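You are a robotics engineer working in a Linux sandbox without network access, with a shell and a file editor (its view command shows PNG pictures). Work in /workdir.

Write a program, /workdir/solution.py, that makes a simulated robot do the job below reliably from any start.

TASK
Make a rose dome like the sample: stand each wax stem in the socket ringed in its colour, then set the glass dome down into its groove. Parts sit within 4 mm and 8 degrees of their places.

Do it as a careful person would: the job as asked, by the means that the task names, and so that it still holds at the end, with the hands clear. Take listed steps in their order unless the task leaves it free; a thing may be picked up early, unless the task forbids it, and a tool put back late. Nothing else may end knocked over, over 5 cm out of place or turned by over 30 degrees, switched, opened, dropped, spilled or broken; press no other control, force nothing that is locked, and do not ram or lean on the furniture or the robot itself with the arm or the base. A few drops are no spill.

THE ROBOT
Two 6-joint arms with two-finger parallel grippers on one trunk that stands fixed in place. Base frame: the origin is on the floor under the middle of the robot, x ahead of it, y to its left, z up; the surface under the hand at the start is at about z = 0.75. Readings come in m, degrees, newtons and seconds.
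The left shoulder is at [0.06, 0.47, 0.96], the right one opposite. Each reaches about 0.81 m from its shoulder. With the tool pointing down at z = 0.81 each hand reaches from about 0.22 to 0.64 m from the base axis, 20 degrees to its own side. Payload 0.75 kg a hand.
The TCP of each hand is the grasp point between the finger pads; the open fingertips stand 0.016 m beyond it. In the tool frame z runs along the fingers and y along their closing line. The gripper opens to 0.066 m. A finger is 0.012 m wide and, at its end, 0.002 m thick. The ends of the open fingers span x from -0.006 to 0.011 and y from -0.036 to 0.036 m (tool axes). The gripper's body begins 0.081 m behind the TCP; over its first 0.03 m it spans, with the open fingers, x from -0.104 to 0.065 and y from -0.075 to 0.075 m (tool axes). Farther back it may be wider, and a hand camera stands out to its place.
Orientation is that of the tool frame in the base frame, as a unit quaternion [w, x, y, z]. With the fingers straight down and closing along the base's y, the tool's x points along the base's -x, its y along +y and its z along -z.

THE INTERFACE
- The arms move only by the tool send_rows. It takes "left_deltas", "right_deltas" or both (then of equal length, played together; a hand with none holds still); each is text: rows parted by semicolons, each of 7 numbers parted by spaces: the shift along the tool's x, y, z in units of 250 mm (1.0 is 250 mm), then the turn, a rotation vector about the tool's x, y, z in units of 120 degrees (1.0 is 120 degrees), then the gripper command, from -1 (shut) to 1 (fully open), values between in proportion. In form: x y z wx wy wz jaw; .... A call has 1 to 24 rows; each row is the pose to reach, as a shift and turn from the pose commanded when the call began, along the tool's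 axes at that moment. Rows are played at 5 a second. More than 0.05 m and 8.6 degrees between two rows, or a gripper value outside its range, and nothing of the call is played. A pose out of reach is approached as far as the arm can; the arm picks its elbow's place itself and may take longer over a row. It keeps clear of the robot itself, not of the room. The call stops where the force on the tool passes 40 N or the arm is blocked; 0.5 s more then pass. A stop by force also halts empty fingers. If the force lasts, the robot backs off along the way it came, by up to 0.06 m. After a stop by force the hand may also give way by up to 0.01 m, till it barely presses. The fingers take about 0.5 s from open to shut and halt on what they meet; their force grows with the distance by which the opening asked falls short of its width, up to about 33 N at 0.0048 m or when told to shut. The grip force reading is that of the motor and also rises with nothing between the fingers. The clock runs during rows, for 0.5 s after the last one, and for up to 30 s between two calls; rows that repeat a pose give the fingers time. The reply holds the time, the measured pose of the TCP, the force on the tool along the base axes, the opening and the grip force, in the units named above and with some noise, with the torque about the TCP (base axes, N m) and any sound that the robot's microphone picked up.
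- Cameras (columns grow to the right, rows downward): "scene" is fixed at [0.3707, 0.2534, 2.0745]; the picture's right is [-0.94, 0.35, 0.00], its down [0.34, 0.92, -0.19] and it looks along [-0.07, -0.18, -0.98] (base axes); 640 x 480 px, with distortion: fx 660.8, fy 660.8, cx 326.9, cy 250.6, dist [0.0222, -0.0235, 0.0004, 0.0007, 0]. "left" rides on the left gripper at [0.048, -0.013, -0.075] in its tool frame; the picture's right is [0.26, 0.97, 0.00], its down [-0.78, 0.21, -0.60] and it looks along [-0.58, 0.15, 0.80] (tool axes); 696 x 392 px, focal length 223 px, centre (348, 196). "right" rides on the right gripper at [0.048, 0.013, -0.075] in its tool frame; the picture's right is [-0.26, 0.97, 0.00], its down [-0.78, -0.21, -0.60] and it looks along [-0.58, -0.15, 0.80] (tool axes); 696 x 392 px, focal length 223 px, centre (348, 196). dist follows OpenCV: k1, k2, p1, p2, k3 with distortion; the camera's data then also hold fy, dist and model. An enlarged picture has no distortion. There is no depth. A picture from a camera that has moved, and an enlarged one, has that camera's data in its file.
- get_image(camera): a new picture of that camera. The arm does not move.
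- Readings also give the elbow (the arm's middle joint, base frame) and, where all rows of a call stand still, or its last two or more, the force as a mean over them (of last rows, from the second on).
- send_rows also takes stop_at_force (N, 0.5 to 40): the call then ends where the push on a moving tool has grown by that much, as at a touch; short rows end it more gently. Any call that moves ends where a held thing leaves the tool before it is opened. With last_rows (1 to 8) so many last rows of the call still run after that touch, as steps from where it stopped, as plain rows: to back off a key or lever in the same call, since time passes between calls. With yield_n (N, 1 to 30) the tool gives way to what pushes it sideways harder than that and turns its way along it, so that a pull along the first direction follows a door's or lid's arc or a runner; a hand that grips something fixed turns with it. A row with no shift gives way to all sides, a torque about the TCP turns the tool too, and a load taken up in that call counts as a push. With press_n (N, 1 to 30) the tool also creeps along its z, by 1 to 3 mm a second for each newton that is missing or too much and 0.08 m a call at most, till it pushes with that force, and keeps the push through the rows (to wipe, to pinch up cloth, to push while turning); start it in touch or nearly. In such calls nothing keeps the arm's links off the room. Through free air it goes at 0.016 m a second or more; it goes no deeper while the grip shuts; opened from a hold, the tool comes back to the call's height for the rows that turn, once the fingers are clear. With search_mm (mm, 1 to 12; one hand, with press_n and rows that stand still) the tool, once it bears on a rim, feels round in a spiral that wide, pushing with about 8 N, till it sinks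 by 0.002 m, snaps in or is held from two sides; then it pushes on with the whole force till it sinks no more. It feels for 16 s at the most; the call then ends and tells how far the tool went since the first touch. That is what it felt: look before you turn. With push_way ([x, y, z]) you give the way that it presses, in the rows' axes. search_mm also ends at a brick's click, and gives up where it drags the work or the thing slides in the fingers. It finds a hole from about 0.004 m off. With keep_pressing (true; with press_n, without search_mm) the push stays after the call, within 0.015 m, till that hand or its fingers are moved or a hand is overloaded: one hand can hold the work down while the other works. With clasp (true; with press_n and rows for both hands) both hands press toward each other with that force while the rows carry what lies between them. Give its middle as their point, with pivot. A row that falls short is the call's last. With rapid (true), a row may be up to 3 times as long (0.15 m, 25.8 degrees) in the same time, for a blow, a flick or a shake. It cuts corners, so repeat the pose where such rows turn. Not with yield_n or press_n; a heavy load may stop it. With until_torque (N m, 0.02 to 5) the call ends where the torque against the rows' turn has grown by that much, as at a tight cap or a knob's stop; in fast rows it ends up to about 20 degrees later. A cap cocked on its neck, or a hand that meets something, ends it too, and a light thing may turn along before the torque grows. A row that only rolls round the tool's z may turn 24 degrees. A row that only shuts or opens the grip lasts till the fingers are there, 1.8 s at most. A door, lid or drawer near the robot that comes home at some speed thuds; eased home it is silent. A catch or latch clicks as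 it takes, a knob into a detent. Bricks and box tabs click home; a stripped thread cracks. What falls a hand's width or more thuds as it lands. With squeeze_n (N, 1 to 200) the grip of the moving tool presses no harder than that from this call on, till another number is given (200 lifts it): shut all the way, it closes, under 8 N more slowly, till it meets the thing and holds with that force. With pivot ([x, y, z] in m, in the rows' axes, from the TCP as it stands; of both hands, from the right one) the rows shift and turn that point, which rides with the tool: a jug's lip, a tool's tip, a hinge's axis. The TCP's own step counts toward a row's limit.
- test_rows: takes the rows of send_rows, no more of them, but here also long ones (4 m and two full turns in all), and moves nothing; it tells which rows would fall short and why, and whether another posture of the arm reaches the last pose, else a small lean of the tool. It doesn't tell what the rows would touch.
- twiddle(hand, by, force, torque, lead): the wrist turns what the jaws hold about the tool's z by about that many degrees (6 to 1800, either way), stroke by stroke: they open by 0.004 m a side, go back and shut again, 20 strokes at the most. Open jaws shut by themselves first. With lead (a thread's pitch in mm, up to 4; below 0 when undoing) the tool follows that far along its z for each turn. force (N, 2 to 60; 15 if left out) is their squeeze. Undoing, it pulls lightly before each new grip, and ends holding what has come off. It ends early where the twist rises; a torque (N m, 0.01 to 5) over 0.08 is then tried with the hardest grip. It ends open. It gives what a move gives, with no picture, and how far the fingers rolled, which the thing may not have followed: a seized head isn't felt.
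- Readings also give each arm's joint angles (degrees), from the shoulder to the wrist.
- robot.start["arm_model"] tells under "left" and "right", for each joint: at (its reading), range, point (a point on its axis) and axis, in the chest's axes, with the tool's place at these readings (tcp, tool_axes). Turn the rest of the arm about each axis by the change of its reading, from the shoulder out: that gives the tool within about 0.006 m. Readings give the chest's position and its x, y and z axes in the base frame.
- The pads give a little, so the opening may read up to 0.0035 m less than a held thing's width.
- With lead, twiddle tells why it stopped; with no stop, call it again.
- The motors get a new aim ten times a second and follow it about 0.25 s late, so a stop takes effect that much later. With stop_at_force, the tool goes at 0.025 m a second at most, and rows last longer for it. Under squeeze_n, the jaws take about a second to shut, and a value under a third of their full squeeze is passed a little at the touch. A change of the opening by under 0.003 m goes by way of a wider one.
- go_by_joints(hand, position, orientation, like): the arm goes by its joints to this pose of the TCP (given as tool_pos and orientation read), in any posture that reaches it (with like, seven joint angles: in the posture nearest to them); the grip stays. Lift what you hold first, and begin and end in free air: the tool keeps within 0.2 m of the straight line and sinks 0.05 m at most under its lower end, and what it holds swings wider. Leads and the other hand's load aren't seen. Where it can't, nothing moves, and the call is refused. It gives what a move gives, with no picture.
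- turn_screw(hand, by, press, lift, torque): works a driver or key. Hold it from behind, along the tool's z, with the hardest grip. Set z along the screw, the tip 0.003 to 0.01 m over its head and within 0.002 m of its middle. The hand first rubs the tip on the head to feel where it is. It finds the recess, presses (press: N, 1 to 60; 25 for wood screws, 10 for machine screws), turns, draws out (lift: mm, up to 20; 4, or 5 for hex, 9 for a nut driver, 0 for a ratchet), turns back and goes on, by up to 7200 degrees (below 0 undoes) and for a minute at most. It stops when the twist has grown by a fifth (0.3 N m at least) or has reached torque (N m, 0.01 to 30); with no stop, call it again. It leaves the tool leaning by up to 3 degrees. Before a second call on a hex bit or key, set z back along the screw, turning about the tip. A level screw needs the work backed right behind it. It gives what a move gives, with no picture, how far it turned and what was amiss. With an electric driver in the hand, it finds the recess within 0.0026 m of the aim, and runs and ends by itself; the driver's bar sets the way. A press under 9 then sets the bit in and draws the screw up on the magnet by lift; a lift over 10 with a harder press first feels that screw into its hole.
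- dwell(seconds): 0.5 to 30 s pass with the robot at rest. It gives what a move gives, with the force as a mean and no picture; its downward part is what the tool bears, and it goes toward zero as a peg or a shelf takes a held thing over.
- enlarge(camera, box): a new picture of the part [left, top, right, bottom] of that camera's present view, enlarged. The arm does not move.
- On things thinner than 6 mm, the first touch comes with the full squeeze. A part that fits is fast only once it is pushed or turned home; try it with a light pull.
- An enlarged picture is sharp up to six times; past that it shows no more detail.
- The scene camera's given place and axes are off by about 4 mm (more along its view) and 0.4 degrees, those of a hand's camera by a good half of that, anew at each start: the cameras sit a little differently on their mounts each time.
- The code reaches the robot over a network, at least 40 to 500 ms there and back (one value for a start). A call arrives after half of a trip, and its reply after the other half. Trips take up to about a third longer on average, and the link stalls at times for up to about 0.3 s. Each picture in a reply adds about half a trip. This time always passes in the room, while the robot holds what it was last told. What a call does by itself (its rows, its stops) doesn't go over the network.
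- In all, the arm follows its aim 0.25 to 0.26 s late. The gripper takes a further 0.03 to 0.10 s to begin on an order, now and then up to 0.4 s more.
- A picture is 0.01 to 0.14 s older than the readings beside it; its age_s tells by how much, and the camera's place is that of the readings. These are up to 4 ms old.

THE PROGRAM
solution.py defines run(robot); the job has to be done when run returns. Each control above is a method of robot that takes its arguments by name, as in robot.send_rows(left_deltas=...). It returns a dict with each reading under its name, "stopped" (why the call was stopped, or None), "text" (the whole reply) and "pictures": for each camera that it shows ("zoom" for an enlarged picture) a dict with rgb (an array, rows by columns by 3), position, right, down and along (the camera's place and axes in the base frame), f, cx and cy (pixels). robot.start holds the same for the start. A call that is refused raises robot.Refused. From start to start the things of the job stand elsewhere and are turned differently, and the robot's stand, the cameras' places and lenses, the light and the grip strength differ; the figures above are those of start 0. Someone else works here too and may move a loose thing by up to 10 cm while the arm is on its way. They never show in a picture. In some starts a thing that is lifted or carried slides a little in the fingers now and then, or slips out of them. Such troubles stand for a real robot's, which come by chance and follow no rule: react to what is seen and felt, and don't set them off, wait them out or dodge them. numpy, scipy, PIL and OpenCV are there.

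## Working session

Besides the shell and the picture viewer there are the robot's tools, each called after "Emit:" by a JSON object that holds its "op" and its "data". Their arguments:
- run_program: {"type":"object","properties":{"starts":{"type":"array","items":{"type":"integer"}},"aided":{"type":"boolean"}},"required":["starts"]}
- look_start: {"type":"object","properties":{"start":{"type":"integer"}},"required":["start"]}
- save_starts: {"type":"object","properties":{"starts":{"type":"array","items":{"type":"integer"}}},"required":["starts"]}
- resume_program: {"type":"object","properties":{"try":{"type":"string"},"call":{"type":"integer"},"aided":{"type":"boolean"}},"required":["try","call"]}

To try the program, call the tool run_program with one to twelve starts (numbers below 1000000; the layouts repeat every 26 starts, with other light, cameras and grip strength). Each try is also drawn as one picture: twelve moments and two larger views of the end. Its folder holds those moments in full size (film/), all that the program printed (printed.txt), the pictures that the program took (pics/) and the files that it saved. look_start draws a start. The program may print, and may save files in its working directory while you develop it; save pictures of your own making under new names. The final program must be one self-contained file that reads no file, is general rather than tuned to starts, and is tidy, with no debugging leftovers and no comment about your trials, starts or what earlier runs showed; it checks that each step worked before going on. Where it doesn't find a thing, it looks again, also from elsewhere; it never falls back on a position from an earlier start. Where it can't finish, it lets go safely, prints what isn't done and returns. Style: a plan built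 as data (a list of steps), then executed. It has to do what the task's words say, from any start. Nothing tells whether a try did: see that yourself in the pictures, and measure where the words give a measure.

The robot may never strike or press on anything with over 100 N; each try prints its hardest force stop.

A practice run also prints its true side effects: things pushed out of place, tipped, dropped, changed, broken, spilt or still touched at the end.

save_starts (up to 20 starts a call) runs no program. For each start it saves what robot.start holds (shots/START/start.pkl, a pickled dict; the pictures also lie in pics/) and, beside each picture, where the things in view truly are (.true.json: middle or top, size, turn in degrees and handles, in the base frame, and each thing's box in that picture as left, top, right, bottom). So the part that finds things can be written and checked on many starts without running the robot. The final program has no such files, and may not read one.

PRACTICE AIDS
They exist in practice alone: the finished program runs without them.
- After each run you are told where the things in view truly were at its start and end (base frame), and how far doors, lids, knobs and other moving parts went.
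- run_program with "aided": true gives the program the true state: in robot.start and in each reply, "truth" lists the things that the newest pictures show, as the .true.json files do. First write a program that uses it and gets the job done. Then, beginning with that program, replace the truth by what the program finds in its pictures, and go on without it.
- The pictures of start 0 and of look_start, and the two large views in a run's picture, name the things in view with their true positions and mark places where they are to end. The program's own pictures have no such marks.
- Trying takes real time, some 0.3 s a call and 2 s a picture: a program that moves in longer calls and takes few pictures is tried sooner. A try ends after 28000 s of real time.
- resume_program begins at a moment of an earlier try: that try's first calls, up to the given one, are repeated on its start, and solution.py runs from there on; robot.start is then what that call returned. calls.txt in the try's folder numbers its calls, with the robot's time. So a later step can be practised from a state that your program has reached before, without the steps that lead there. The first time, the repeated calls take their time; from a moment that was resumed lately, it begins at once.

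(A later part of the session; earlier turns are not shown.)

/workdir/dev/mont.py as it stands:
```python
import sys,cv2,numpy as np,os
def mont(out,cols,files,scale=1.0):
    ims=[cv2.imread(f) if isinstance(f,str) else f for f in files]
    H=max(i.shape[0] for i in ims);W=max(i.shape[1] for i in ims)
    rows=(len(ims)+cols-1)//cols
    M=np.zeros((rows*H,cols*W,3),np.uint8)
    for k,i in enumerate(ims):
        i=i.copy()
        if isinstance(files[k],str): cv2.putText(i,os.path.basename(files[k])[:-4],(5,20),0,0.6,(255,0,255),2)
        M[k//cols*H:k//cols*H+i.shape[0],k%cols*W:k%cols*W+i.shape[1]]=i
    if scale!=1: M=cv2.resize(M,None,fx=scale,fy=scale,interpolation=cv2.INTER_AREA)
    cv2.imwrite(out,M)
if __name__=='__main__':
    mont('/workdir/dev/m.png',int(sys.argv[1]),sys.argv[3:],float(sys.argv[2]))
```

```bash
cd /workdir && cat src/50_survey.py src/60_rig.py
```

```text
# ---------------------------------------------------------------- finding things in a top view

LEVEL = np.array([1.0, 1.0, 0.0])


def blobs(view, material, blur, least):
    """The pixels at which a blurred material peaks, strongest first."""
    field = cv2.GaussianBlur(view.field(material) * view.seen, (0, 0), blur)
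    peaks = (field >= cv2.dilate(field, np.ones((15, 15), np.uint8))) & (field > least)
    rows, columns = np.nonzero(peaks)
    found = []
    for pixel in np.stack([columns, rows], axis=1)[np.argsort(-field[peaks])][:400]:
        if all(norm(pixel - other) > 2 * blur for other in found):
            found.append(pixel)
    return found


def find_plinth(top):
    """The frame of the plinth whose rings are not under glass, or None."""
    brown = top.field("brown")
    offsets = np.hypot(*np.mgrid[-68:69, -68:69])
    inside, outside = (offsets > 40) & (offsets < 56), (offsets > 61) & (offsets < 68)
    top.fields["disc", 0] = cv2.filter2D(brown, -1, inside / inside.sum() - outside / outside.sum())
    options = [align_plinth(top.around(pixel, 80),
                            pose(rot_z(turn), top.on_level(pixel, TABLE + PLINTH_HEIGHT)), 0.01)
               for pixel in blobs(top, "disc", 2, 0.35)[:4] for turn in rad(np.arange(0, 360, 6))]
    frame, score = max(options, key=lambda option: option[1], default=(None, 0))
    if score < 0.55:
        return None
    return fit_outline([top], RINGS + [PLINTH_BODY], frame, 0.005 * LEVEL, 0.1 * UP, slack=0).frame


def find_table_edge(top, plinth):
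    """The x of the table's near edge: the first long step down in brightness before the plinth."""
    column, row = top.project(plinth[:3, 3]).astype(int)
    shade, seen = (image[row:, max(column - 350, 0):column + 350]
                   for image in (top.field("shade"), top.seen))
    share = np.sum((shade[4:] - shade[:-4] > 0.15) * seen[4:], axis=1) / (seen[4:].sum(axis=1) + 1)
    return top.on_level([column, row + 4 + np.argmax(np.append(share, 1) > 0.55)], TABLE)[0]


def find_domes(top):
    """The frames of the domes that stand on the table, and of those that stand on a plinth."""
    loose, mounted = [], []
    for pixel in blobs(top, "gold", 6, 0.4)[:8]:
        rim, base = (pose(position=top.on_level(pixel, floor + KNOB_HEIGHT) - KNOB_HEIGHT * UP)
                     for floor in (TABLE, TABLE + PLINTH_HEIGHT - GROOVE_DEPTH))
        body = fit_outline([top], [PLINTH_BODY], shifted(base, GROOVE_DEPTH * UP),
                           0.004 * LEVEL, 0, (0.007, 0.004, 0.002))
        glass = fit_outline([top], [GLASS], rim, 0.004 * LEVEL, 0, (0.005, 0.003))
        if body.support[0, 0] > 0.35:
            mounted.append(base)
        elif glass.support[0, 0] > 0.5:
            loose.append(glass.frame)
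    return loose, mounted


def find_block(top):
    """The drying block's frame, or None."""
    wood = (top.field("wood") * top.seen > 0.4).astype(np.uint8)
    wood = cv2.morphologyEx(wood, cv2.MORPH_CLOSE, np.ones((9, 9), np.uint8))
    wood = cv2.morphologyEx(wood, cv2.MORPH_OPEN, cv2.getStructuringElement(cv2.MORPH_ELLIPSE, (41, 41)))
    for shape in cv2.findContours(wood, cv2.RETR_EXTERNAL, cv2.CHAIN_APPROX_SIMPLE)[0]:
        rim = top.on_level(shape[:, 0], TABLE + BLOCK_SIZE[2] / 2)
        (x, y), sides, turn = cv2.minAreaRect((1000 * rim[:, :2]).astype(np.float32))
        if np.allclose(np.sort(sides)[::-1] / 1000, BLOCK_SIZE[:2], atol=0.03):
            guess = pose(rot_z(rad(turn + 90 * (sides[1] > sides[0]))), [x / 1000, y / 1000, TABLE])
            return fit_outline([top], [BLOCK], guess, 0.005 * LEVEL, 0.05 * UP, (0.008, 0.003)).frame
    return None


def find_stems(top, colour, count):
    """Up to `count` lying or leaning stems of a colour, the clearest first."""
    turns, rises = (grid.ravel() for grid in np.meshgrid(rad(np.arange(0, 360, 1.5)),
                                                         [lying_slope(colour), rad(30), rad(45)]))
    axes = heading(turns) * np.cos(rises)[:, None] + UP * np.sin(rises)[:, None]
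    heights = TABLE + STALK_RADIUS + head_middle(colour) * axes[:, 2]
    options = []
    for pixel in blobs(top, colour, 5, 0.45 if colour == "green" else 0.25)[:8]:
        for nudge in itertools.product((-3, 0, 3), repeat=2):
            heads = top.on_level(pixel + nudge, heights)
            scores = stem_scores(top, colour, heads, axes, 0.001) * np.where(rises > rad(20), 0.8, 1)
            best = np.argmax(scores)
            options.append((scores[best], pixel, heads[best], axes[best]))
    found = []
    for score, pixel, head, axis in sorted(options, key=lambda option: -option[0]):
        taken = [top.project(np.linspace(*stem.ends, 20)) for stem in found]
        if score > 0.35 and all(norm(line - pixel, axis=1).min() > 9 for line in taken):
            found.append(Stem(colour, axis_frame(head - head_middle(colour) * axis, axis)))
            found[-1].score = score
    return found[:count]


# ---------------------------------------------------------------- the bench

WORK_DEPTH, CLUTTER_HEIGHT = 0.365, 0.115
DECK_FRONT, DECK_TOP = 0.185, 0.84


def stem_balls(stem):
    radius, height = np.vstack([(2, 0), (2, 1000 * bare_length(stem.colour)),
                                head_profile(stem.colour)]).T / 1000
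    along = np.arange(0.002, STEM_LENGTH[stem.colour] - 0.005, 0.003)
    size = np.minimum(np.interp(along, height, radius), STEM_LENGTH[stem.colour] + 0.005 - along)
    return balls(stem.foot + np.outer(along, stem.axis), size)


def dome_balls(frame):
    shell = lathe([(37, height) for height in range(8, 116, 15)] + [(22, 124), (3, 157)], 14)
    return balls(apply(frame, shell), 0.012)


def beyond(*excess):
    """Signed distance to a box or cylinder, from how far points are past each of its bounds."""
    excess = np.stack(excess)
    return norm(np.maximum(excess, 0), axis=0) + np.minimum(excess.max(axis=0), 0)


def distance_to_balls(points, spheres):
    """Distance to a cluster of spheres; only a lower bound for points far from it."""
    middle = spheres[:, :3].mean(axis=0)
    distance = norm(points - middle, axis=-1) - np.max(norm(spheres[:, :3] - middle, axis=1) + spheres[:, 3])
    near = distance < 0.06
    distance[near] = np.min(cdist(points[near], spheres[:, :3]) - spheres[:, 3], axis=1)
    return distance


class Bench:
    """Where everything on the table stands. All beyond the work strip counts as clutter."""

    def __init__(self):
        self.plinth = self.edge = self.dome = self.block = None
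        self.covered = []
        self.loose = []
        self.planted = {}

    def socket(self, name):
        return apply(self.plinth, SOCKETS[name][1][None])[0]

    def missing(self, colour):
        """How many stems of a colour are neither planted nor known to lie somewhere."""
        return (sum(ring == colour for ring, _ in SOCKETS.values())
                - sum(stem.colour == colour for stem in [*self.loose, *self.planted.values()]))

    def above_table(self, points):
        return beyond(points[..., 2] - TABLE, self.edge - 0.004 - points[..., 0])

    def distance(self, points, without=()):
        """From points to the nearest thing on the table, leaving out the stems or named things given."""
        def cylinder(frame, radius, top):
            offset = points - frame[:3, 3]
            return beyond(norm(offset[..., :2], axis=-1) - radius, offset[..., 2] - top)

        ahead, height = self.edge + WORK_DEPTH - points[..., 0], points[..., 2] - TABLE
        gaps = [beyond(ahead, height - CLUTTER_HEIGHT),
                beyond(points[..., 0] - DECK_FRONT, points[..., 2] - DECK_TOP)]
        if "plinth" not in without:
            gaps += [cylinder(self.plinth, PLINTH_RADIUS, -0.009), cylinder(self.plinth, 0.04, 0)]
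        domes = [] if self.dome is None or "dome" in without else [self.dome]
        for frame in domes + self.covered:
            gaps += [cylinder(frame, DOME_RADIUS + 0.003, 0.13), cylinder(frame, 0.017, 0.17)]
        gaps += [cylinder(frame, 0.08, 0.025) for frame in self.covered]
        if self.block is not None:
            local = abs(apply(inverse(self.block), points))
            gaps.append(beyond(*np.moveaxis(local - BLOCK_SIZE * [0.5, 0.5, 1], -1, 0)))
        gaps += [distance_to_balls(points, stem_balls(stem))
                 for stem in [*self.loose, *self.planted.values()] if stem not in without]
        return np.min(gaps, axis=0)

    def room(self, spheres, without=(), table=True):
        """The clearance of each set of spheres."""
        gaps = self.distance(spheres[..., :3], without)
        if table:
            gaps = np.minimum(gaps, self.above_table(spheres[..., :3]))
        return np.min(gaps - spheres[..., 3], axis=-1)

    def read_fixtures(self, top):
        """Takes the plinth, the table's edge, the domes and the block from a top view."""
        if self.plinth is None:
            self.plinth = find_plinth(top)
        if self.plinth is None:
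            return
        if self.edge is None:
            self.edge = find_table_edge(top, self.plinth)
        depth = top.on_level(grid([0], range(len(top.seen))), TABLE)[:, 0] - self.edge
        loose, mounted = find_domes(top)
        if self.dome is None and loose:
            self.dome = loose[0]
        self.covered = self.covered or mounted
        top.seen[(depth < -0.05) | (depth > WORK_DEPTH + 0.03)] = 0
        if self.block is None:
            self.block = find_block(top)

    def read_stems(self, top):
        """Adds the stems that a top view shows and that are still missing."""
        domes = self.covered + ([] if self.dome is None else [self.dome])
        top.hide([apply(frame, KNOB.corners) for frame in domes], 4)
        top.hide([apply(frame, GLASS.corners) for frame in self.covered])
        top.hide([apply(self.plinth, ring.corners) for ring in RINGS], 1)
        for colour in "red", "yellow", "pink", "green":
            top.hide([apply(stem.frame, piece.corners) for stem in [*self.loose, *self.planted.values()]
                      for piece in stem_pieces(stem.colour)], 3)
            if self.missing(colour):
                self.loose += find_stems(top, colour, self.missing(colour))


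# ---------------------------------------------------------------- moving and looking

PARKED = rad([-35, -25, 100, 0, 105, 0])


def awkwardness(q):
    """A cost for postures near a joint's end, a straight wrist or a straight elbow."""
    ends = np.minimum(q - JOINT_LOW, JOINT_HIGH - q)
    cost = (np.sum(ramp(ends, rad(12), 0) ** 2, axis=-1) + 3 * ramp(abs(q[..., 4]), rad(28), rad(8)) ** 2
            + 2 * ramp(q[..., 2], rad(45), rad(15)) ** 2)
    return np.nan_to_num(cost, nan=np.inf)


class Rig:
    """The two arms, the cameras and what is known of the bench."""

    def __init__(self, robot):
        self.robot = robot
        self.arms = [Arm(robot, "left"), Arm(robot, "right")]
        self.eyes = Eyes(robot, {arm.name: arm for arm in self.arms})
        self.bench = Bench()
        self.random = np.random.default_rng(0)

    def other(self, arm):
        return self.arms[arm is self.arms[0]]

    def apart(self, arm, spheres):
        """The clearance between each set of spheres and the other arm."""
        other = self.other(arm)
        gaps = distance_to_balls(spheres[..., :3], other.body(other.tip[None])[0])
        return np.min(gaps - spheres[..., 3], axis=-1)

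    def room(self, arm, tips):
        spheres = arm.body(tips)
        return np.minimum(self.bench.room(spheres), self.apart(arm, spheres) - 0.015)

    def room_on_way(self, arm, stops):
        path = [q for a, b in zip(stops, stops[1:])
                for q in np.linspace(a, b, int(np.max(abs(b - a) * [3, 3, 3, 1, 1, 1]) / rad(5)) + 2)]
        return self.room(arm, np.array([arm.tip_at(q) for q in path]))

    def detours(self, start, goal):
        """Ever wider ways from one posture to another, as lists of stops."""
        def raised(q, angle):
            return q - rad([0, angle, 0, 0, 0, 0])

        yield []
        for first, second in (0, 12), (12, 0), (12, 12), (0, 26), (26, 0), (26, 26), (42, 42):
            yield [raised(q, angle) for q, angle in ((start, first), (goal, second)) if angle]
        for _ in range(25):
            middle = raised((start + goal) / 2, 30) + rad(20) * self.random.normal(size=6)
            yield [raised(start, 15), np.clip(middle, JOINT_LOW + 0.5, JOINT_HIGH - 0.3), raised(goal, 15)]

    def travel(self, arm, goal, margin=0.025):
        """Brings an arm to a posture by a way that keeps clear of everything."""
        best, most = None, 0.0
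        for stops in self.detours(arm.q, goal):
            room = self.room_on_way(arm, [arm.q, *stops, goal])
            room = room.min() - min(margin, room[0] - 0.002, room[-1] - 0.002) + 0.7 * margin
            if room > most:
                best, most = [arm.q, *stops, goal], room
            if room >= 0.7 * margin:
                break
        if best is None:
            raise Setback(f"there is no free way for the {arm.name} arm")
        for a, b in zip(best, best[1:]):
            legs = int(np.max(abs(b - a) / rad([75, 50, 50, 90, 70, 180]))) + 1
            for q in np.linspace(a, b, legs + 1)[1:]:
                arm.swing_to(q)

    def park(self, arm):
        if np.max(abs(arm.q - PARKED)) > rad(5):
            self.travel(arm, PARKED, 0.04)

    def viewpoints(self, arm, target, distances, count=4000):
        """Random postures in which the hand's camera looks past the fingers at a target: joint
        angles, tip poses and the directions from the target to the camera."""
        sides = direction(self.random.uniform(0, 2 * np.pi, count),
                          np.arcsin(self.random.uniform(0.2, 1, count)))
        gaze = swing(unit([0.016, 0, 0] - arm.eye[:3, 3]), UP)
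        axes = axes_from(-sides, self.random.normal(size=(count, 3))) @ gaze
        tips = pose(axes, target + sides * self.random.uniform(*distances, (count, 1)) - axes @ arm.eye[:3, 3])
        q = arm.postures(tips)
        rows, ways = np.nonzero(awkwardness(q) < 1.2)
        return q[rows, ways], tips[rows], sides[rows]

    def watch(self, arm, points, cost, distances=(0.17, 0.26), without=()):
        """Takes a hand's camera to a free view of some points, from the side that costs least."""
        target = points.mean(axis=0)
        q, tips, sides = self.viewpoints(arm, target, distances)
        cameras = (tips @ arm.eye)[:, :3, 3]
        costs = (cost(sides) + 0.3 * awkwardness(q) + 0.08 * norm(q - arm.q, axis=1)
                 + 2 * norm(cameras - target, axis=1))
        best = np.argsort(costs)[:150]
        sight = np.concatenate([np.linspace(point, cameras[best], 40, axis=1)[:, 2:] for point in points], axis=1)
        free = np.minimum(self.bench.room(balls(sight, 0), without, table=False), self.apart(arm, balls(sight, 0)))
        costs = np.where(self.room(arm, tips[best]) > 0.025, costs[best] + 2 * ramp(free, 0.003, -0.003), np.inf)
        if not np.isfinite(costs).any():
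            raise Setback(f"the {arm.name} camera cannot get a view")
        self.travel(arm, q[best[np.argmin(costs)]])

    def sight_plinth(self, arm, reach):
        """The plinth's pose as a hand's camera sees it, or None."""
        view = self.eyes.look(arm.name, self.bench.plinth[:3, 3], PLINTH_RADIUS + 0.01 + reach)
        frame, score = align_plinth(view, self.bench.plinth, reach)
        frame = fit_outline([view], RINGS, frame, 0.01, 0.08, (0.005, 0.003), 0).frame
        fit = fit_outline([view], RINGS + [PLINTH_BODY], frame, 0.01, 0.08, (0.005, 0.003, 0.0015, 0.001), 0)
        return inverse(view.camera) @ fit.frame if fit.support.mean() > 0.5 else None


def clear_the_view(rig):
    """Raises both arms and swings them out to the sides."""
    for arm in rig.arms:
        arm.swing_to(np.concatenate([arm.q[:1], PARKED[1:5], arm.q[5:]]))
    for arm in rig.arms:
        arm.swing_to(PARKED)


def survey(rig):
    """Finds everything that is not yet planted in the scene camera's picture."""
    bench = rig.bench
    top = top_view(rig.eyes.tiles("scene"))
    bench.dome, bench.block, bench.covered, bench.loose = None, None, [], []
    bench.read_fixtures(top)
    bench.read_stems(top)


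def calibrate(rig, arm, count=10):
    """Shows a hand's camera the plinth from many postures and fits the arm's errors to that."""
    q, tips, sides = rig.viewpoints(arm, rig.bench.plinth[:3, 3], (0.17, 0.33), 1200)
    q, tips = q[sides[:, 2] > 0.6], tips[sides[:, 2] > 0.6]
    room = np.concatenate([rig.room(arm, part) for part in np.array_split(tips, 6)])
    sightings, visited = [], []
    while len(sightings) < count and len(visited) < 2 * count:
        margin = 0.075 if len(sightings) < 2 else 0.055 if len(sightings) < 4 else 0.035
        novelty = np.min([norm((q - other) / q.std(axis=0), axis=1) for other in visited] or [0], axis=0)
        visited.append(q[np.argmax(novelty - 0.4 * norm(q - arm.q, axis=1) - 1000 * np.maximum(margin - room, 0))])
        rig.travel(arm, visited[-1], margin)
        seen = rig.sight_plinth(arm, 0.05 if len(sightings) < 3 else 0.015)
        if seen is not None:
            sightings.append((arm.q, seen))
            misses = arm.calibrate(sightings, rig.bench.plinth)
    print(arm.name, len(visited), 1000 * misses, deg(arm.errors[:6]), 1000 * arm.errors[6:9], 1000 * arm.errors[12:15])
    if len(sightings) < count or np.sort(misses)[-2] > 0.0012:
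        raise Setback(f"the {arm.name} camera's views of the plinth do not agree")
```

```bash
cd /workdir && cat src/70_grips.py src/80_stems.py dev/x_one.py dev/hook.py dev/build.py
```

```text
# ---------------------------------------------------------------- choosing grips on stems

APPROACH = 0.035
HOVER = 0.02
RELEASE_OPENING = 0.014
PLANTING_LEANS = rad([48, 54, 60, 66, 72])
CARRYING_LEANS = rad([40, 55, 70, 85, 100, 115, 130, -55, -70, -85, -100, -115, -130])


@dataclass
class Grip:
    """How a part is taken and where it is let go: tip poses, and the postures just short of them."""
    arm: Arm
    cost: float
    opening: float
    take: np.ndarray
    before_take: np.ndarray
    leave: np.ndarray
    before_leave: np.ndarray


def backed_off(tips, distance):
    return shifted(tips, -distance * tips[..., :3, 2])


def stalk_grips(feet, axes, sides, leans, places, bites):
    """Tip poses that hold stalks at `places` from the foot and `bites` behind the fingers' ends.
    The hand comes from `sides`; its fingers make the angles `leans` with the way to the foot,
    which is on the camera's side where the angle is positive."""
    leans, places, bites = (np.asarray(value)[..., None] for value in (leans, places, bites))
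    fingers = -axes * np.cos(leans) - sides * abs(np.sin(leans))
    return pose(axes_from(fingers, -axes * np.sign(leans)), feet + axes * places + fingers * bites)


def reach_costs(rig, arm, stations, opening, without, wanted=0.008):
    """For stacks of tip poses passed one after another: what each pass costs in awkwardness and
    lack of room, and the posture in which it begins."""
    q = np.stack([arm.postures(tips) for tips in stations])
    costs = awkwardness(q).max(axis=0) + 10 * (np.ptp(q, axis=0).max(axis=-1) > rad(60))
    ways, costs = costs.argmin(axis=1), costs.min(axis=1)
    for rows in np.array_split(np.nonzero(costs < 10)[0], len(costs) // 300 + 1):
        if len(rows):
            bodies = [arm.body(tips[rows], opening, np.zeros((0, 4))) for tips in stations]
            room = np.min([rig.bench.room(body, without, table=False) for body in bodies], axis=0)
            floor = np.min([np.min(rig.bench.above_table(body) - body[..., 3], axis=1)
                            for body in bodies], axis=0)
            costs[rows] += (ramp(room, wanted, 0) ** 2 + 3 * ramp(room, 0.001, -0.004)
                            + np.where((room < -0.004) | (floor < -0.0005), np.inf, 0))
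    return costs, q[0, np.arange(len(ways)), ways]


def taking_options(rig, arm, stem, leans):
    """The cheapest way to take a stem at each lean and place on its stalk, as (grip, lean, place, bite)."""
    places = np.linspace(0.017, bare_length(stem.colour) - 0.002, 7)
    lean, place, roll = grid(leans, places, rad([0, -10, 10, -20, 20, -32, 32, -45, 45])).T
    above, across = axes_from(stem.axis, UP).T[:2]
    sides = np.outer(np.cos(roll), above) + np.outer(np.sin(roll), across)
    head = np.array([ball for ball in stem_balls(stem) if ball[3] > 0.004])
    best = {}
    for opening, price in (0.022, 0), (0.015, 0.15), (0.010, 0.5):
        tips = stalk_grips(stem.foot, stem.axis, sides, lean, place, 0)
        ends = apply(tips, np.vstack([solid[:4] for solid in finger_solids(opening)]))
        bite = np.minimum(rig.bench.above_table(ends).min(axis=1) / np.maximum(-tips[:, 2, 2], 0.1), 0.005)
        tips = backed_off(tips, -bite[:, None])
        shut = hand_balls(2 * STALK_RADIUS)
        crowding = distance_to_balls(apply(tips, shut[shut[:, 3] < 0.01, :3]), head).min(axis=1)
        costs, q = reach_costs(rig, arm, [backed_off(tips, APPROACH), tips, shifted(tips, APPROACH * UP)],
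                               opening, [stem])
        costs += (price + roll ** 2 + 2 * ramp(bite, 0.0045, 0.001) ** 2 + ramp(crowding, 0.004, -0.001) ** 2
                  + np.where((bite < 0.001) | (crowding < -0.001), np.inf, 0))
        for k in np.nonzero(costs < 10)[0]:
            key = lean[k], place[k]
            if key not in best or costs[k] < best[key][0].cost:
                best[key] = Grip(arm, costs[k], opening, tips[k], q[k], None, None), *key, bite[k]
    return sorted(best.values(), key=lambda option: option[0].cost)


def sinking_depth(lean, place, bite):
    """How deep a stalk can be put into its socket before the fingers come near the plinth."""
    return min(SOCKET_DEPTH - 0.002, place - bite * np.cos(lean) - 0.005 * np.sin(lean) - 0.003)


def planting_costs(rig, arm, name, stem, lean, place, bite):
    """The costs, tip poses and hovering postures for planting a stem from every side."""
    depth = sinking_depth(lean, place, bite)
    tips = stalk_grips(rig.bench.socket(name) - depth * UP, UP, heading(rad(np.arange(0, 360, 8.0))),
                       lean, place, bite)
    costs, q = reach_costs(rig, arm, [shifted(tips, (depth + HOVER) * UP), tips, backed_off(tips, APPROACH)],
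                           RELEASE_OPENING, [stem], 0.004)
    return costs + ramp(depth, 0.016, 0.006) ** 2 + 6 * max(place - 0.04, 0), tips, q


def cheapest(options, leaving_costs):
    """The grip with the least cost for taking and leaving together, or None."""
    best = None
    for grip, *hold in sorted(options, key=lambda option: option[0].cost):
        if best and grip.cost > best.cost:
            break
        costs, tips, q = leaving_costs(grip.arm, *hold)
        k = np.argmin(costs)
        if grip.cost + costs[k] < (best.cost if best else 10):
            best = replace(grip, cost=grip.cost + costs[k], leave=tips[k], before_leave=q[k])
    return best


def planting_grip(rig, stem, name):
    """The best grip for standing a stem in a socket straight from where it lies, or None."""
    return cheapest([option for arm in rig.arms for option in taking_options(rig, arm, stem, PLANTING_LEANS)],
                    lambda arm, *hold: planting_costs(rig, arm, name, stem, *hold))


def laying_grip(rig, stem, name):
    """The best grip for laying a stem down where it is easy to take for a socket, or None."""
    bench, length = rig.bench, STEM_LENGTH[stem.colour]
    x, y, bearing = grid(bench.edge + np.arange(0.07, WORK_DEPTH - 0.05, 0.02),
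                         np.arange(-0.45, 0.5, 0.03), rad(np.arange(0, 360, 20))).T
    axes = direction(bearing, np.full(len(x), lying_slope(stem.colour)))
    feet = np.stack([x, y, np.full(len(x), TABLE + 0.002)], axis=1) - axes * LEVEL * length / 2
    lines = np.linspace(feet, feet + length * axes, 5, axis=1)
    room = np.minimum(bench.room(balls(lines, 0), [stem], table=False),
                      lines[..., 0].min(axis=1) - bench.edge - 0.015)
    feet, axes, room = (value[room > 0.025] for value in (feet, axes, room))
    sides, hold = axes_from(axes, UP)[..., 0], (rad(60), 0.024, 0.002)
    tips = stalk_grips(feet, axes, sides, *hold)
    later = np.min([reach_costs(rig, arm, [tips], 0.022, [stem], 0.02)[0]
                    + planting_costs(rig, arm, name, stem, *hold)[0].min() for arm in rig.arms], axis=0)
    later += ramp(room, 0.06, 0.02) + norm(feet - stem.foot, axis=1)
    spots = np.argsort(later)[:400:2]

    def laying_costs(arm, lean, place, bite):
        tips = stalk_grips(feet[spots], axes[spots], sides[spots], lean, place, bite)
        lowest = apply(tips, finger_section(0, 0))[..., 2].min()
        tips = shifted(tips, max(TABLE + 0.001 - lowest, 0) * UP)
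        costs, q = reach_costs(rig, arm, [shifted(tips, APPROACH * UP), tips, backed_off(tips, APPROACH)],
                               RELEASE_OPENING, [stem], 0.015)
        return costs + later[spots] - later.min(), tips, q

    return cheapest([option for arm in rig.arms for option in taking_options(rig, arm, stem, CARRYING_LEANS)[:12]],
                    laying_costs)


# ---------------------------------------------------------------- handling stems

def measure_stem(views, stem, shift, turn):
    """The stem as the views show it near a guess, or None if it is not there."""
    rough = search_stem(views, stem, shift, turn)
    fit = fit_outline(views, stem_pieces(stem.colour), rough.frame, 0.002, 0.04 * LEVEL, (0.002, 0.001))
    return Stem(stem.colour, fit.frame) if fit.support[:, 0].min() > 0.35 else None


def locate_stem(rig, arm, stem):
    """Looks at a loose stem from both of its sides and puts the bench's record of it right."""
    above, across = axes_from(stem.axis, UP).T[:2]
    views = []
    for side in sorted((across, -across), key=lambda side: side @ (stem.middle - arm.tip[:3, 3])):
        def cost(sides):
            return (2 * angle_between(sides, above + 0.7 * side) + 2 * abs(sides @ stem.axis)
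                    + sum(4 * ramp(abs((sides - unit(view.origin - stem.middle)) @ across), 0.8, 0)
                          for view in views))

        rig.watch(arm, stem.ends + 0.005 * UP, cost, without=[stem])
        views.append(rig.eyes.look(arm.name, stem.ends, 0.04))
    found = measure_stem(views, stem, 0.014, 0.35)
    if found is None:
        raise Setback(f"the {stem.colour} stem is not where it was seen")
    stem.frame = found.frame
    return views


def pick_stem(rig, grip, stem):
    """Takes a stem and lifts it; gives its pose in the tip frame."""
    arm = grip.arm
    arm.set_jaw(grip.opening)
    rig.travel(arm, grip.before_take)
    view = rig.eyes.look(arm.name, stem.ends, 0.02)
    fit = fit_outline([view], stem_pieces(stem.colour), stem.frame, 0.001, 0.02 * LEVEL)
    shift = fit.frame[:3, 3] - stem.foot
    print("   last look", 1000 * shift, fit.support)
    if fit.support[0, 0] < 0.4:
        raise Setback(f"the {stem.colour} stem has moved")
    take = shifted(grip.take, shift * LEVEL)
    for distance in 0.006, 0:
        arm.glide(backed_off(take, distance), 0.04)
        print("   glide", 1000 * (arm.tip - backed_off(take, distance))[:3, 3])
        arm.settle(backed_off(take, distance), 0.0008, rounds=3)
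        print("   settle", 1000 * (arm.tip - backed_off(take, distance))[:3, 3])
    rig.eyes.look(arm.name, stem.ends, 0.01)
    arm.set_jaw(0.006, 3)
    arm.set_jaw(0.0)
    print("   opening", arm.opening, SPY.last[arm.name + "_finger_force"], 1000 * (arm.tip - take)[:3, 3])
    rig.eyes.look(arm.name, stem.ends, 0.01)
    held = inverse(take) @ shifted(stem.frame, shift * LEVEL)
    rig.bench.loose.remove(stem)
    arm.load = stem_balls(Stem(stem.colour, held))
    arm.glide(shifted(take, APPROACH * UP), 0.04)
    print("   opening", arm.opening)
    rig.eyes.look(arm.name, Stem(stem.colour, arm.tip @ held).ends, 0.01)
    return held


def view_on_plinth(rig, arm, points):
    """A hand camera's view of some points and the sockets, its place corrected by the rings."""
    plinth = rig.bench.plinth
    view = rig.eyes.look(arm.name, np.vstack([points, apply(plinth, circle(0.03, 0, 6))]), 0.012)
    fit = fit_outline([view], RINGS + [PLINTH_BODY], plinth, 0.001, 0, (0.003, 0.0015, 0.001), 0)
    print("     plinth", arm.name, 1000 * (fit.frame - plinth)[:3, 3], fit.support.round(1))
    view.camera = plinth @ inverse(fit.frame) @ view.camera
    return view


def insert_stem(rig, grip, name, held):
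    arm, observer, colour = grip.arm, rig.other(grip.arm), SOCKETS[name][0]
    socket = rig.bench.socket(name)
    depth = socket[2] - (grip.leave @ held)[2, 3]
    rig.travel(arm, grip.before_leave)
    own_side = unit(((arm.tip @ arm.eye)[:3, 3] - socket) * LEVEL)
    rig.watch(observer, socket + np.outer([0.004, 0.02], UP),
              lambda sides: 2 * (unit(sides * LEVEL) @ own_side) ** 2 + 3 * abs(sides[:, 2] - 0.5))
    for height in 0.004, 0.002, -0.003, -depth, None:
        stem = Stem(colour, arm.tip @ held)
        views = [view_on_plinth(rig, eye, stem.ends) for eye in (arm, observer)]
        stem = Stem(colour, arm.tip @ held)
        seen = measure_stem(views, stem, 0.003, 0.08)
        if seen is None:
            print("   not seen")
            seen = stem
        print("   seen foot", 1000 * (seen.foot - socket), "axis", deg(seen.axis[:2]), "vs held", 1000 * (seen.foot - stem.foot))
        if height is None:
            break
        if stem.foot[2] > socket[2]:
            held = inverse(arm.tip) @ seen.frame
            stem = seen
        target = shifted(turned_about(stem.foot, swing(stem.axis, UP)) @ arm.tip, socket + height * UP - stem.foot)
        arm.glide(target, 0.02)
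        print("   glide", 1000 * ((arm.tip - target) @ held)[:3, 3])
        arm.settle(target, 0.0005, held[:3, 3])
        print("   settle", 1000 * ((arm.tip - target) @ held)[:3, 3])
    arm.set_jaw(RELEASE_OPENING, 3)
    arm.load = np.zeros((0, 4))
    arm.glide(backed_off(arm.tip, APPROACH), 0.04)
    stem = Stem(colour, pose(position=socket - SOCKET_DEPTH * UP))
    views = [view_on_plinth(rig, eye, stem.ends) for eye in (arm, observer)]
    fit = fit_outline(views, stem_pieces(colour), stem.frame, 0.003, 0.04 * LEVEL)
    print("   planted", 1000 * (fit.frame[:3, 3] - socket), deg(fit.frame[:2, 2]), fit.support)
    rig.bench.planted[name] = stem
def run(robot):
    rig=Rig(robot); clear_the_view(rig); survey(rig)
    for arm in rig.arms:
        calibrate(rig,arm); rig.park(arm)
    checkpoint(rig)
    for name in ('left sprig','red rose'):
        opts=[(planting_grip(rig,s,name),s) for s in rig.bench.loose if s.colour==SOCKETS[name][0]]
        opts=[o for o in opts if o[0]]
        if not opts: continue
        g,stem=min(opts,key=lambda o:o[0].cost)
        locate_stem(rig,g.arm,stem)
        g=planting_grip(rig,stem,name); print(name,describe(g,stem),'call',SPY.n)
        held=pick_stem(rig,g,stem)
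        insert_stem(rig,g,name,held)
        for arm in rig.other(g.arm),g.arm: rig.park(arm); arm.set_jaw(.066)
        print('t',SPY.t)


# ---- dev hook
import pickle as _pk, time as _tm, traceback as _tb
np.set_printoptions(precision=2, suppress=True, linewidth=200)
LOG=[]; NOTES=[]
class _Spy:
    def __init__(s,robot):
        s._r=robot; s.Refused=robot.Refused; s.start=robot.start; s.n=0; s.truth=robot.start.get('truth'); s.t=0; s.last=None
        LOG.append(('start',{},s._strip(robot.start)))
    def _strip(s,r):
        r=dict(r); r['pictures']={c:{k:v for k,v in p.items() if k!='rgb'} for c,p in r.get('pictures',{}).items()}; return r
    def __getattr__(s,name):
        def call(**kw):
            try: r=getattr(s._r,name)(**kw)
            except s.Refused as e:
                LOG.append((name,kw,'refused: '+str(e))); print('   REFUSED',name,e); raise
            s.n+=1; s.t=r.get('t',s.t); s.last=r
            if r.get('truth'): s.truth=r['truth']
            for k in r:
                if 'sound' in k or 'hear' in k or 'short' in k: print('   [%d] %s: %s'%(s.n,k,r[k]))
            if r.get('stopped'): print('   [%d] STOPPED %s'%(s.n,r['stopped']))
            LOG.append((name,kw,s._strip(r))); return r
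        return call
_crop=Eyes.crop
def _crop2(self,name,box):
    v=_crop(self,name,box); v.n=SPY.n
    a=self.arms.get(name)
    NOTES.append(('view',SPY.n,name,v.camera.copy(),None if a is None else (a.tip,a.opening,a.q))); return v
Eyes.crop=_crop2
_fit=fit_outline
def fit_outline(views,pieces,guess,*a,**k):
    f=_fit(views,pieces,guess,*a,**k)
    if all(hasattr(v,'n') for v in views): NOTES.append(('fit',[(v.n,v.camera.copy()) for v in views],[vars(p) for p in pieces],guess,f.frame,f.support,a,k))
    return f
def checkpoint(rig):
    b=rig.bench; d=dict(vars(b)); d['loose']=[(s.colour,s.frame) for s in b.loose]; d['planted']={k:(s.colour,s.frame) for k,s in b.planted.items()}
    import copy
    NOTES.append(('check',SPY.n,copy.deepcopy(dict(bench=d,arms=[{k:v for k,v in vars(a).items() if k!='robot'} for a in rig.arms],eyes={k:v for k,v in vars(rig.eyes).items() if k not in('robot','arms')}))))
    print('   checkpoint at call',SPY.n,'t',SPY.t)
def describe(g,stem):
    if g is None: return 'none'
    h=inverse(g.take)@stem.frame; a=h[:3,2]; s=-h[0,3]/a[0]
    return '%s cost %.2f open %.0f lean %.0f place %.0f bite %.1f roll %.0f q %s -> %s'%(g.arm.name,g.cost,1000*g.opening,deg(np.arctan2(-a[0],-a[2])),1000*s,-1000*(h[2,3]+s*a[2]),deg(np.arcsin(g.take[2,1])),deg(g.before_take).round().astype(int),deg(g.before_leave).round().astype(int))
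_run=run
def run(robot):
    global SPY
    SPY=_Spy(robot); t=_tm.time(); c=_tm.process_time()
    try: _run(SPY)
    except Exception: print(_tb.format_exc())
    finally:
        _pk.dump((LOG,NOTES),open('log.pkl','wb')); print('real %.0f s, cpu %.0f s'%(_tm.time()-t,_tm.process_time()-c))
import sys,glob
parts=sorted(glob.glob('/workdir/src/*.py'))
src=''.join(open(p).read() for p in parts)
open('/workdir/dev/sol.py','w').write(src)
src+=''.join('\n'+open(p).read() for p in sys.argv[1:])
compile(src,'solution.py','exec')
open('/workdir/solution.py','w').write(src.rstrip()+'\n'); print(len(src.splitlines()),'lines')
```

View /workdir/start0/pics/000_scene.png

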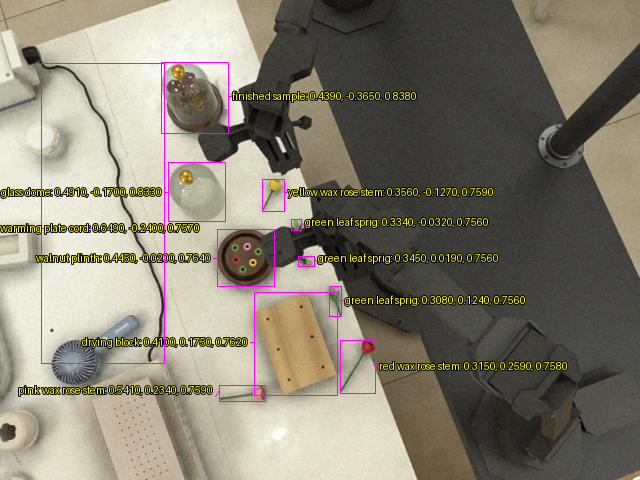

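```bash
cd /workdir && cat dev/t.py dev/v.py dev/d1.py dev/fake.py; cat runs/008_start0/printed.txt | cut -c1-220; grep -n enlarge runs/008_start0/calls.txt | tail -22 | cut -c1-100
```

```text
import sys,glob,json,pickle,os
sys.path.insert(0,'/workdir/dev')
exec(''.join(open(p).read() for p in sorted(glob.glob('/workdir/src/*.py'))))
from mont import mont
np.set_printoptions(precision=4,suppress=True,linewidth=200)
def loadlog(run):
    LOG,NOTES=pickle.load(open(f'{run}/log.pkl','rb')); return LOG,NOTES
def rgbof(f): return cv2.imread(f)[:,:,::-1].copy()
class Replay:
    class Refused(Exception): pass
    def __init__(s,run):
        s.run=run; s.log,s.notes=loadlog(run); s.log=[e for e in s.log if not isinstance(e[2],str)]; s.n=0
        nums=sorted({int(os.path.basename(f).split('_')[0]) for f in glob.glob(f'{run}/pics/*.png')})
        s.num=dict(zip([i for i,e in enumerate(s.log) if e[2]['pictures']],nums)); s.start=s.get(0)
    def get(s,n):
        r=s.log[n][2]
        for c,p in r['pictures'].items(): p['rgb']=rgbof(f'{s.run}/pics/{s.num[n]:03d}_{c}.png')
        return r
    def __getattr__(s,name):
        def call(**kw):
            s.n+=1; assert s.log[s.n][0]==name,(s.n,name,s.log[s.n][0]); return s.get(s.n)
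        return call
def show(view): return np.clip(view.rgb[:,:,::-1],0,255).astype(np.uint8).copy()
def dots(im,px,c=(255,0,0),r=1):
    for u in np.atleast_2d(px): 
        if np.all(abs(u)<5000): cv2.circle(im,tuple(np.round(u).astype(int)),r,c,-1)
NAMES={'red':'red wax rose stem','pink':'pink wax rose stem','yellow':'yellow wax rose stem','green':'green leaf sprig'}
def true(truth,name): return [t for t in truth if name in t['name']]
def draw(im,view,pieces,frame,c=(255,0,0)):
    for p in pieces:
        cv2.polylines(im,[cv2.convexHull(np.round(16*np.clip(view.project(apply(frame,p.corners if hasattr(p,'corners') else p)),-5000,5000)).astype(np.int32))],True,c,1,cv2.LINE_AA,4)
def shot_truth(n): return sum((json.load(open(f))['things'] for f in sorted(glob.glob(f'/workdir/shots/{n%26}/pics/*.true.json'))),[])
class Run:
    def __init__(s,run):
        if not run.startswith('runs'): run='runs/'+run
        s.r=r=Replay(run); s.notes=r.notes; s.log=r.log; s.views={e[1]:e for e in s.notes if e[0]=='view'}; s.fits=[e for e in s.notes if e[0]=='fit']
        s.eyes=Eyes.__new__(Eyes); s.eyes.whites={k:[] for k in('scene','left','right')}; s.cache={}; s.primed=set()
    def view(s,n,camera=None,prime=True):
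        _,_,name,cam,a=s.views[n]
        if prime and name not in s.primed:
            s.primed.add(name)
            for m in [m for m in s.views if s.views[m][2]==name][:6]: s.view(m,prime=False)
        p=s.r.get(n)['pictures']['zoom']; v=View(p.pop('rgb').astype(np.float32),cam if camera is None else camera,p['f'],p['cx'],p['cy']); v.n=n; v.name=name
        if a is not None: v.hide([apply(a[0],piece) for piece in finger_solids(a[1])]); v.tip,v.opening,v.q=a
        s.eyes.balance(name,v); return v
    def fitims(s,e,guess=False):
        out=[]
        for k,(n,cam) in enumerate(e[1]):
            v=s.view(n,cam); im=show(v); P=[p['corners'] for p in e[2]]
            if guess: draw(im,v,P,e[3],(0,200,255))
            draw(im,v,P,e[4])
            if hasattr(v,'tip'): draw(im,v,finger_solids(v.opening),v.tip,(0,0,255))
            cv2.putText(im,'%d %s %s'%(n,v.name,np.round(e[5][k],2)),(5,18),0,.55,(255,0,255),2); out.append(im)
        return out
    def lastfits(s,material=None):
        d={}
        for e in s.fits:
            if material is None or e[2][-1]['material'] in material: d[(tuple(n for n,_ in e[1]),len(e[2])>3)]=e
        return list(d.values())
# v.py run first last [cols scale]: hand views with their last fits
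exec(open('/workdir/dev/t.py').read())
R=Run(sys.argv[1]); a,b=int(sys.argv[2]),int(sys.argv[3]); ims=[]
for n in R.views:
    if a<=n<=b:
        v=R.view(n); im=show(v); last={}
        for e in R.fits:
            for k,(m,cam) in enumerate(e[1]):
                if m==n: last[(e[2][0]['material'],len(e[2])>3)]=(e,cam,k)
        txt='%d %s'%(n,v.name)
        if hasattr(v,'tip') and 'f' in sys.argv[6:]: draw(im,v,finger_solids(v.opening),v.tip,(0,0,255))
        if 'raw' not in sys.argv[6:]:
            for e,cam,k in last.values(): v.camera=cam; draw(im,v,[p['corners'] for p in e[2]],e[4]); txt+=' '+str(np.round(e[5][k][:2],1))
        cv2.putText(im,txt,(5,18),0,.55,(255,0,255),2); ims.append(im)
mont('dev/m.png',int(sys.argv[4]) if len(sys.argv)>4 else 3,ims,float(sys.argv[5]) if len(sys.argv)>5 else .8)
exec(open('/workdir/dev/t.py').read())
np.set_printoptions(precision=2,sign=' ',floatmode='fixed')
R=Run(sys.argv[1]); h=sys.argv[2]; a=Arm(R.r,h); lo,hi=map(int,sys.argv[3:5])
cmd=a.command
for n,(name,kw,r) in enumerate(R.log):
    if name=='go_by_joints' and kw['hand']==h:
        w,x,y,z=kw['orientation']; cmd=pose(Rotation.from_quat([x,y,z,w]).as_matrix(),kw['position'])
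    if name=='send_rows' and h+'_deltas' in kw:
        row=np.array(kw[h+'_deltas'].split(';')[-1].split(),float); cmd=cmd@pose(rot(row[3:6]*rad(120)),row[:3]*.25)
    if h+'_tool_pos' in r:
        q0=a.q; a.read(r)
        if lo<=n<=hi:
            c=a.joints_for(cmd@a.tip_mount,a.q); sag,band=a.friction(a.q)
            print(n,name[:5],'%.1f'%r['t'],'dq',deg(a.q-q0),'(cmd+sag-q)/band',(c+sag-a.q)/band,r[h+'_opening'],r[h+'_finger_force'],r[h+'_ft_force'])
print(deg(band))
exec(open('/workdir/dev/t.py').read())
import time
def fakerig(run,n0=None):
    r=Replay(run); r.n=[i for i,e in enumerate(r.log) if e[0]=='enlarge'][0]-1
    rig=Rig(r); survey(rig)
    for a in rig.arms: a.q=PARKED.copy()
    return rig
def describe(g,stem):
    if g is None: return 'none'
    h=inverse(g.take)@stem.frame; a=h[:3,2]; s=-h[0,3]/a[0]
    return '%s cost %.2f open %.0f lean %.0f place %.0f bite %.1f roll %.0f q %s -> %s'%(g.arm.name,g.cost,1000*g.opening,deg(np.arctan2(-a[0],-a[2])),1000*s,-1000*(h[2,3]+s*a[2]),deg(np.arcsin(g.take[2,1])),deg(g.before_take).round().astype(int),deg(g.before_leave).round().astype(int))
if __name__=='__main__':
  for run in sys.argv[1:]:
    rig=fakerig('runs/'+run); b=rig.bench; print(run)
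    for name in ('left sprig','right sprig','front sprig','yellow rose','pink rose','red rose'):
        stem=[s for s in b.loose if s.colour==SOCKETS[name][0]][0]; t=time.time()
        g=planting_grip(rig,stem,name); print('  ',name,describe(g,stem),'%.1fs'%(time.time()-t))
        if g is None or g.cost>4: t=time.time(); print('        LAY',describe(laying_grip(rig,stem,name),stem),'%.1fs'%(time.time()-t))
        b.loose.remove(stem); b.planted[name]=Stem(stem.colour,pose(position=b.socket(name)-SOCKET_DEPTH*UP))
left 10 [0.88 0.54 0.66 0.28 0.44 0.68 0.34 0.09 0.16 0.45] [ 0.94  0.79 -0.06 -2.58  1.93  0.36] [ 0.99 -0.85 -0.38] [ 1.57 -9.21  1.94]
right 10 [0.5  0.32 0.37 0.23 0.06 0.32 0.31 0.25 0.3  0.12] [ 0.81  0.73 -0.74 -3.31 -0.35 -3.55] [ 4.16 -2.26 -4.11] [-11.04  -6.92  -0.16]
   checkpoint at call 98 t 140.9
left sprig right cost 1.87 open 22 lean 66 place 18 bite 2.8 roll 0 q [ 54  35  91  12  41 155] -> [ 63  48  86 -95  47 132] call 106
   last look [ 0.39  0.17 -1.31] [[1.   0.84]]
   glide [0.35 1.32 2.57]
   settle [ 0.11 -0.29  0.4 ]
   glide [0.31 0.74 1.88]
   settle [ 0.16 -0.44  1.35]
   opening 0.0028 33.2 [-0.04 -0.66  1.78]
   opening 0.0028
Traceback (most recent call last):
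  File "solution.py", line 1478, in run
    try: _run(SPY)
         ~~~~^^^^^
  File "solution.py", line 1426, in run
    insert_stem(rig,g,name,held)
    ~~~~~~~~~~~^^^^^^^^^^^^^^^^^
  File "solution.py", line 1383, in insert_stem
    rig.watch(observer, socket + np.outer([0.004, 0.02], UP),
    ~~~~~~~~~^^^^^^^^^^^^^^^^^^^^^^^^^^^^^^^^^^^^^^^^^^^^^^^^
  File "solution.py", line 1119, in watch
    self.travel(arm, q[best[np.argmin(costs)]])
    ~~~~~~~~~~~^^^^^^^^^^^^^^^^^^^^^^^^^^^^^^^^
  File "solution.py", line 1084, in travel
    raise Setback(f"there is no free way for the {arm.name} arm")
<run_path>.Setback: there is no free way for the left arm

real 165 s, cpu 25 s
30:30 43.4 s enlarge
35:35 50.8 s enlarge
38:38 54.1 s enlarge
42:42 59.1 s enlarge
46:46 65.7 s enlarge
49:49 69.2 s enlarge
58:58 82.5 s enlarge
62:62 87.2 s enlarge
67:67 95.3 s enlarge
71:71 100.1 s enlarge
75:75 105.4 s enlarge
81:81 114.8 s enlarge
84:84 118.5 s enlarge
87:87 121.6 s enlarge
92:92 130.8 s enlarge
95:95 134.3 s enlarge
103:103 151.4 s enlarge
106:106 154.6 s enlarge
110:110 160.6 s enlarge
126:126 179.3 s enlarge
130:130 183.1 s enlarge
133:133 186.5 s enlarge
```

```bash
cd /workdir && cat runs/008_start17/printed.txt | cut -c1-200 | head -60; cat runs/008_start2/printed.txt | cut -c1-200 | head -60; python3 dev/v.py 008_start0 103 133 3 0.8 raw
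```

```text
left 10 [0.52 0.34 0.58 0.24 0.38 0.14 0.12 0.21 0.39 0.25] [ 1.28  0.18  0.25 -4.97 -1.6  -1.43] [ 0.99 -1.82 -1.19] [-1.64 -5.    0.26]
right 10 [0.31 0.72 0.42 0.27 0.09 0.31 0.14 0.44 0.15 0.22] [-0.07 -0.17 -0.53  0.49 -0.23 -1.09] [-1.56  0.3   0.44] [ 4.13 -1.69  0.96]
   checkpoint at call 96 t 146.3
left sprig right cost 1.69 open 22 lean 66 place 17 bite 3.3 roll 0 q [ 36  41  80   6  46 156] -> [ 69  46  91 -97  51 133] call 107
   last look [ 0.09  0.01 -1.15] [[1.   0.96]]
   glide [0.93 1.2  1.2 ]
   settle [1.85 1.68 2.04]
   glide [1.53 0.9  1.96]
   settle [0.51 0.56 1.88]
   opening 0.0029 27.5 [ 2.83 -2.79  1.99]
   opening 0.0029
     plinth right [-0.49 -0.05  0.19] [[0.9 0.7 1.  1.  1.  1.  1. ]]
     plinth left [-0.81  1.32  0.46] [[0.9 0.  1.  1.  1.  0.8 0.9]]
   not seen
   seen foot [ 1.26  2.2  23.53] axis [-0.17 -0.37] vs held [0. 0. 0.]
   glide [0.37 2.66 2.7 ]
   settle [0.9  0.62 0.77]
     plinth right [-0.79  0.09  0.14] [[0.  0.1 1.  1.  1.  1.  1. ]]
     plinth left [-1.66  1.37  0.6 ] [[0.4 0.1 0.  0.9 1.  0.  0.7]]
   seen foot [2.71 0.96 4.04] axis [-1.38  1.32] vs held [ 1.71  0.14 -1.12]
   glide [-0.07 -0.75  0.74]
   settle [2.55 1.63 1.87]
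     plinth right [-0.73 -0.05  0.01] [[0.  0.1 1.  1.  1.  1.  1. ]]
     plinth left [-1.7   1.14  1.34] [[0.3 0.1 0.  0.9 1.  0.  0.7]]
   seen foot [2.53 1.93 4.12] axis [-0.59 -0.25] vs held [-0.05  0.07 -0.13]
   glide [ 0.12 -1.02  0.65]
   settle [-0.05 -0.19  0.32]
     plinth right [-0.58  0.41  0.17] [[0.  0.  1.  0.9 1.  1.  0.4]]
     plinth left [-1.62  1.61  2.18] [[0.4 0.  0.  0.9 0.4 0.1 0.7]]
   not seen
   seen foot [-0.05 -0.19 -2.68] axis [-0.28  0.12] vs held [0. 0. 0.]
   glide [1.03 1.71 2.28]
   settle [-0.03  0.45  0.1 ]
     plinth right [-1.36  0.42 -0.06] [[0.1 0.  0.9 0.6 0.5 1.  0. ]]
     plinth left [-1.89  1.76  2.9 ] [[0.4 0.  0.  0.8 0.  0.1 0.8]]
   not seen
   seen foot [-0.03  0.45 -7.98] axis [0.05 0.11] vs held [0. 0. 0.]
   [192] STOPPED stopped in row 7 (right hand): the held thing left the tool; the commanded pose is now the measured one
Traceback (most recent call last):
  File "solution.py", line 1478, in run
    try: _run(SPY)
         ~~~~^^^^^
  File "solution.py", line 1426, in run
    insert_stem(rig,g,name,held)
    ~~~~~~~~~~~^^^^^^^^^^^^^^^^^
  File "solution.py", line 1406, in insert_stem
    arm.glide(backed_off(arm.tip, APPROACH), 0.04)
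    ~~~~~~~~~^^^^^^^^^^^^^^^^^^^^^^^^^^^^^^^^^^^^^
  File "solution.py", line 375, in glide
    self.follow(path[1:])
    ~~~~~~~~~~~^^^^^^^^^^
  File "solution.py", line 362, in follow
    self.play(commands)
    ~~~~~~~~~^^^^^^^^^^
  File "solution.py", line 320, in play
    self.take_reply(reply)
    ~~~~~~~~~~~~~~~^^^^^^^
  File "solution.py", line 327, in take_reply
    raise Setback(f"the {self.name} arm was stopped: {reply['stopped']}")
<run_path>.Setback: the right arm was stopped: stopped in row 7 (right hand): the held thing left the tool; the commanded pose is now the measured one
left 10 [0.19 0.61 0.53 0.09 0.15 0.3  0.24 0.14 0.2  0.05] [-0.14  0.28 -0.09  0.87 -0.69  1.9 ] [ 1.86  2.16 -1.02] [-4.01  0.3   0.67]
right 10 [0.25 0.62 0.6  0.15 0.09 0.12 0.07 0.18 0.16 0.41] [ 0.03 -0.37  0.08 -1.02 -2.12  1.56] [ 3.61 -0.22 -3.52] [-9.37  1.53  1.22]
   checkpoint at call 103 t 136.5
left sprig left cost 1.81 open 22 lean 66 place 18 bite 3.1 roll 0 q [ 31  17 125  23  33  99] -> [  48   39  106 -136   39  152] call 111
   last look [-0.1  -0.22 -1.38] [[1.  0.9]]
   glide [ 1.24 -1.54  0.72]
   settle [-2.11  1.37 -0.42]
   glide [ 0.99 -0.67  1.61]
   settle [ 1.06 -0.83  1.61]
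   opening 0.0029 32.0 [ 0.12 -0.08  1.71]
   opening 0.0029
Traceback (most recent call last):
  File "solution.py", line 1478, in run
    try: _run(SPY)
         ~~~~^^^^^
  File "solution.py", line 1426, in run
    insert_stem(rig,g,name,held)
    ~~~~~~~~~~~^^^^^^^^^^^^^^^^^
  File "solution.py", line 1383, in insert_stem
    rig.watch(observer, socket + np.outer([0.004, 0.02], UP),
    ~~~~~~~~~^^^^^^^^^^^^^^^^^^^^^^^^^^^^^^^^^^^^^^^^^^^^^^^^
  File "solution.py", line 1118, in watch
    raise Setback(f"the {arm.name} camera cannot get a view")
<run_path>.Setback: the right camera cannot get a view

real 152 s, cpu 20 s
```

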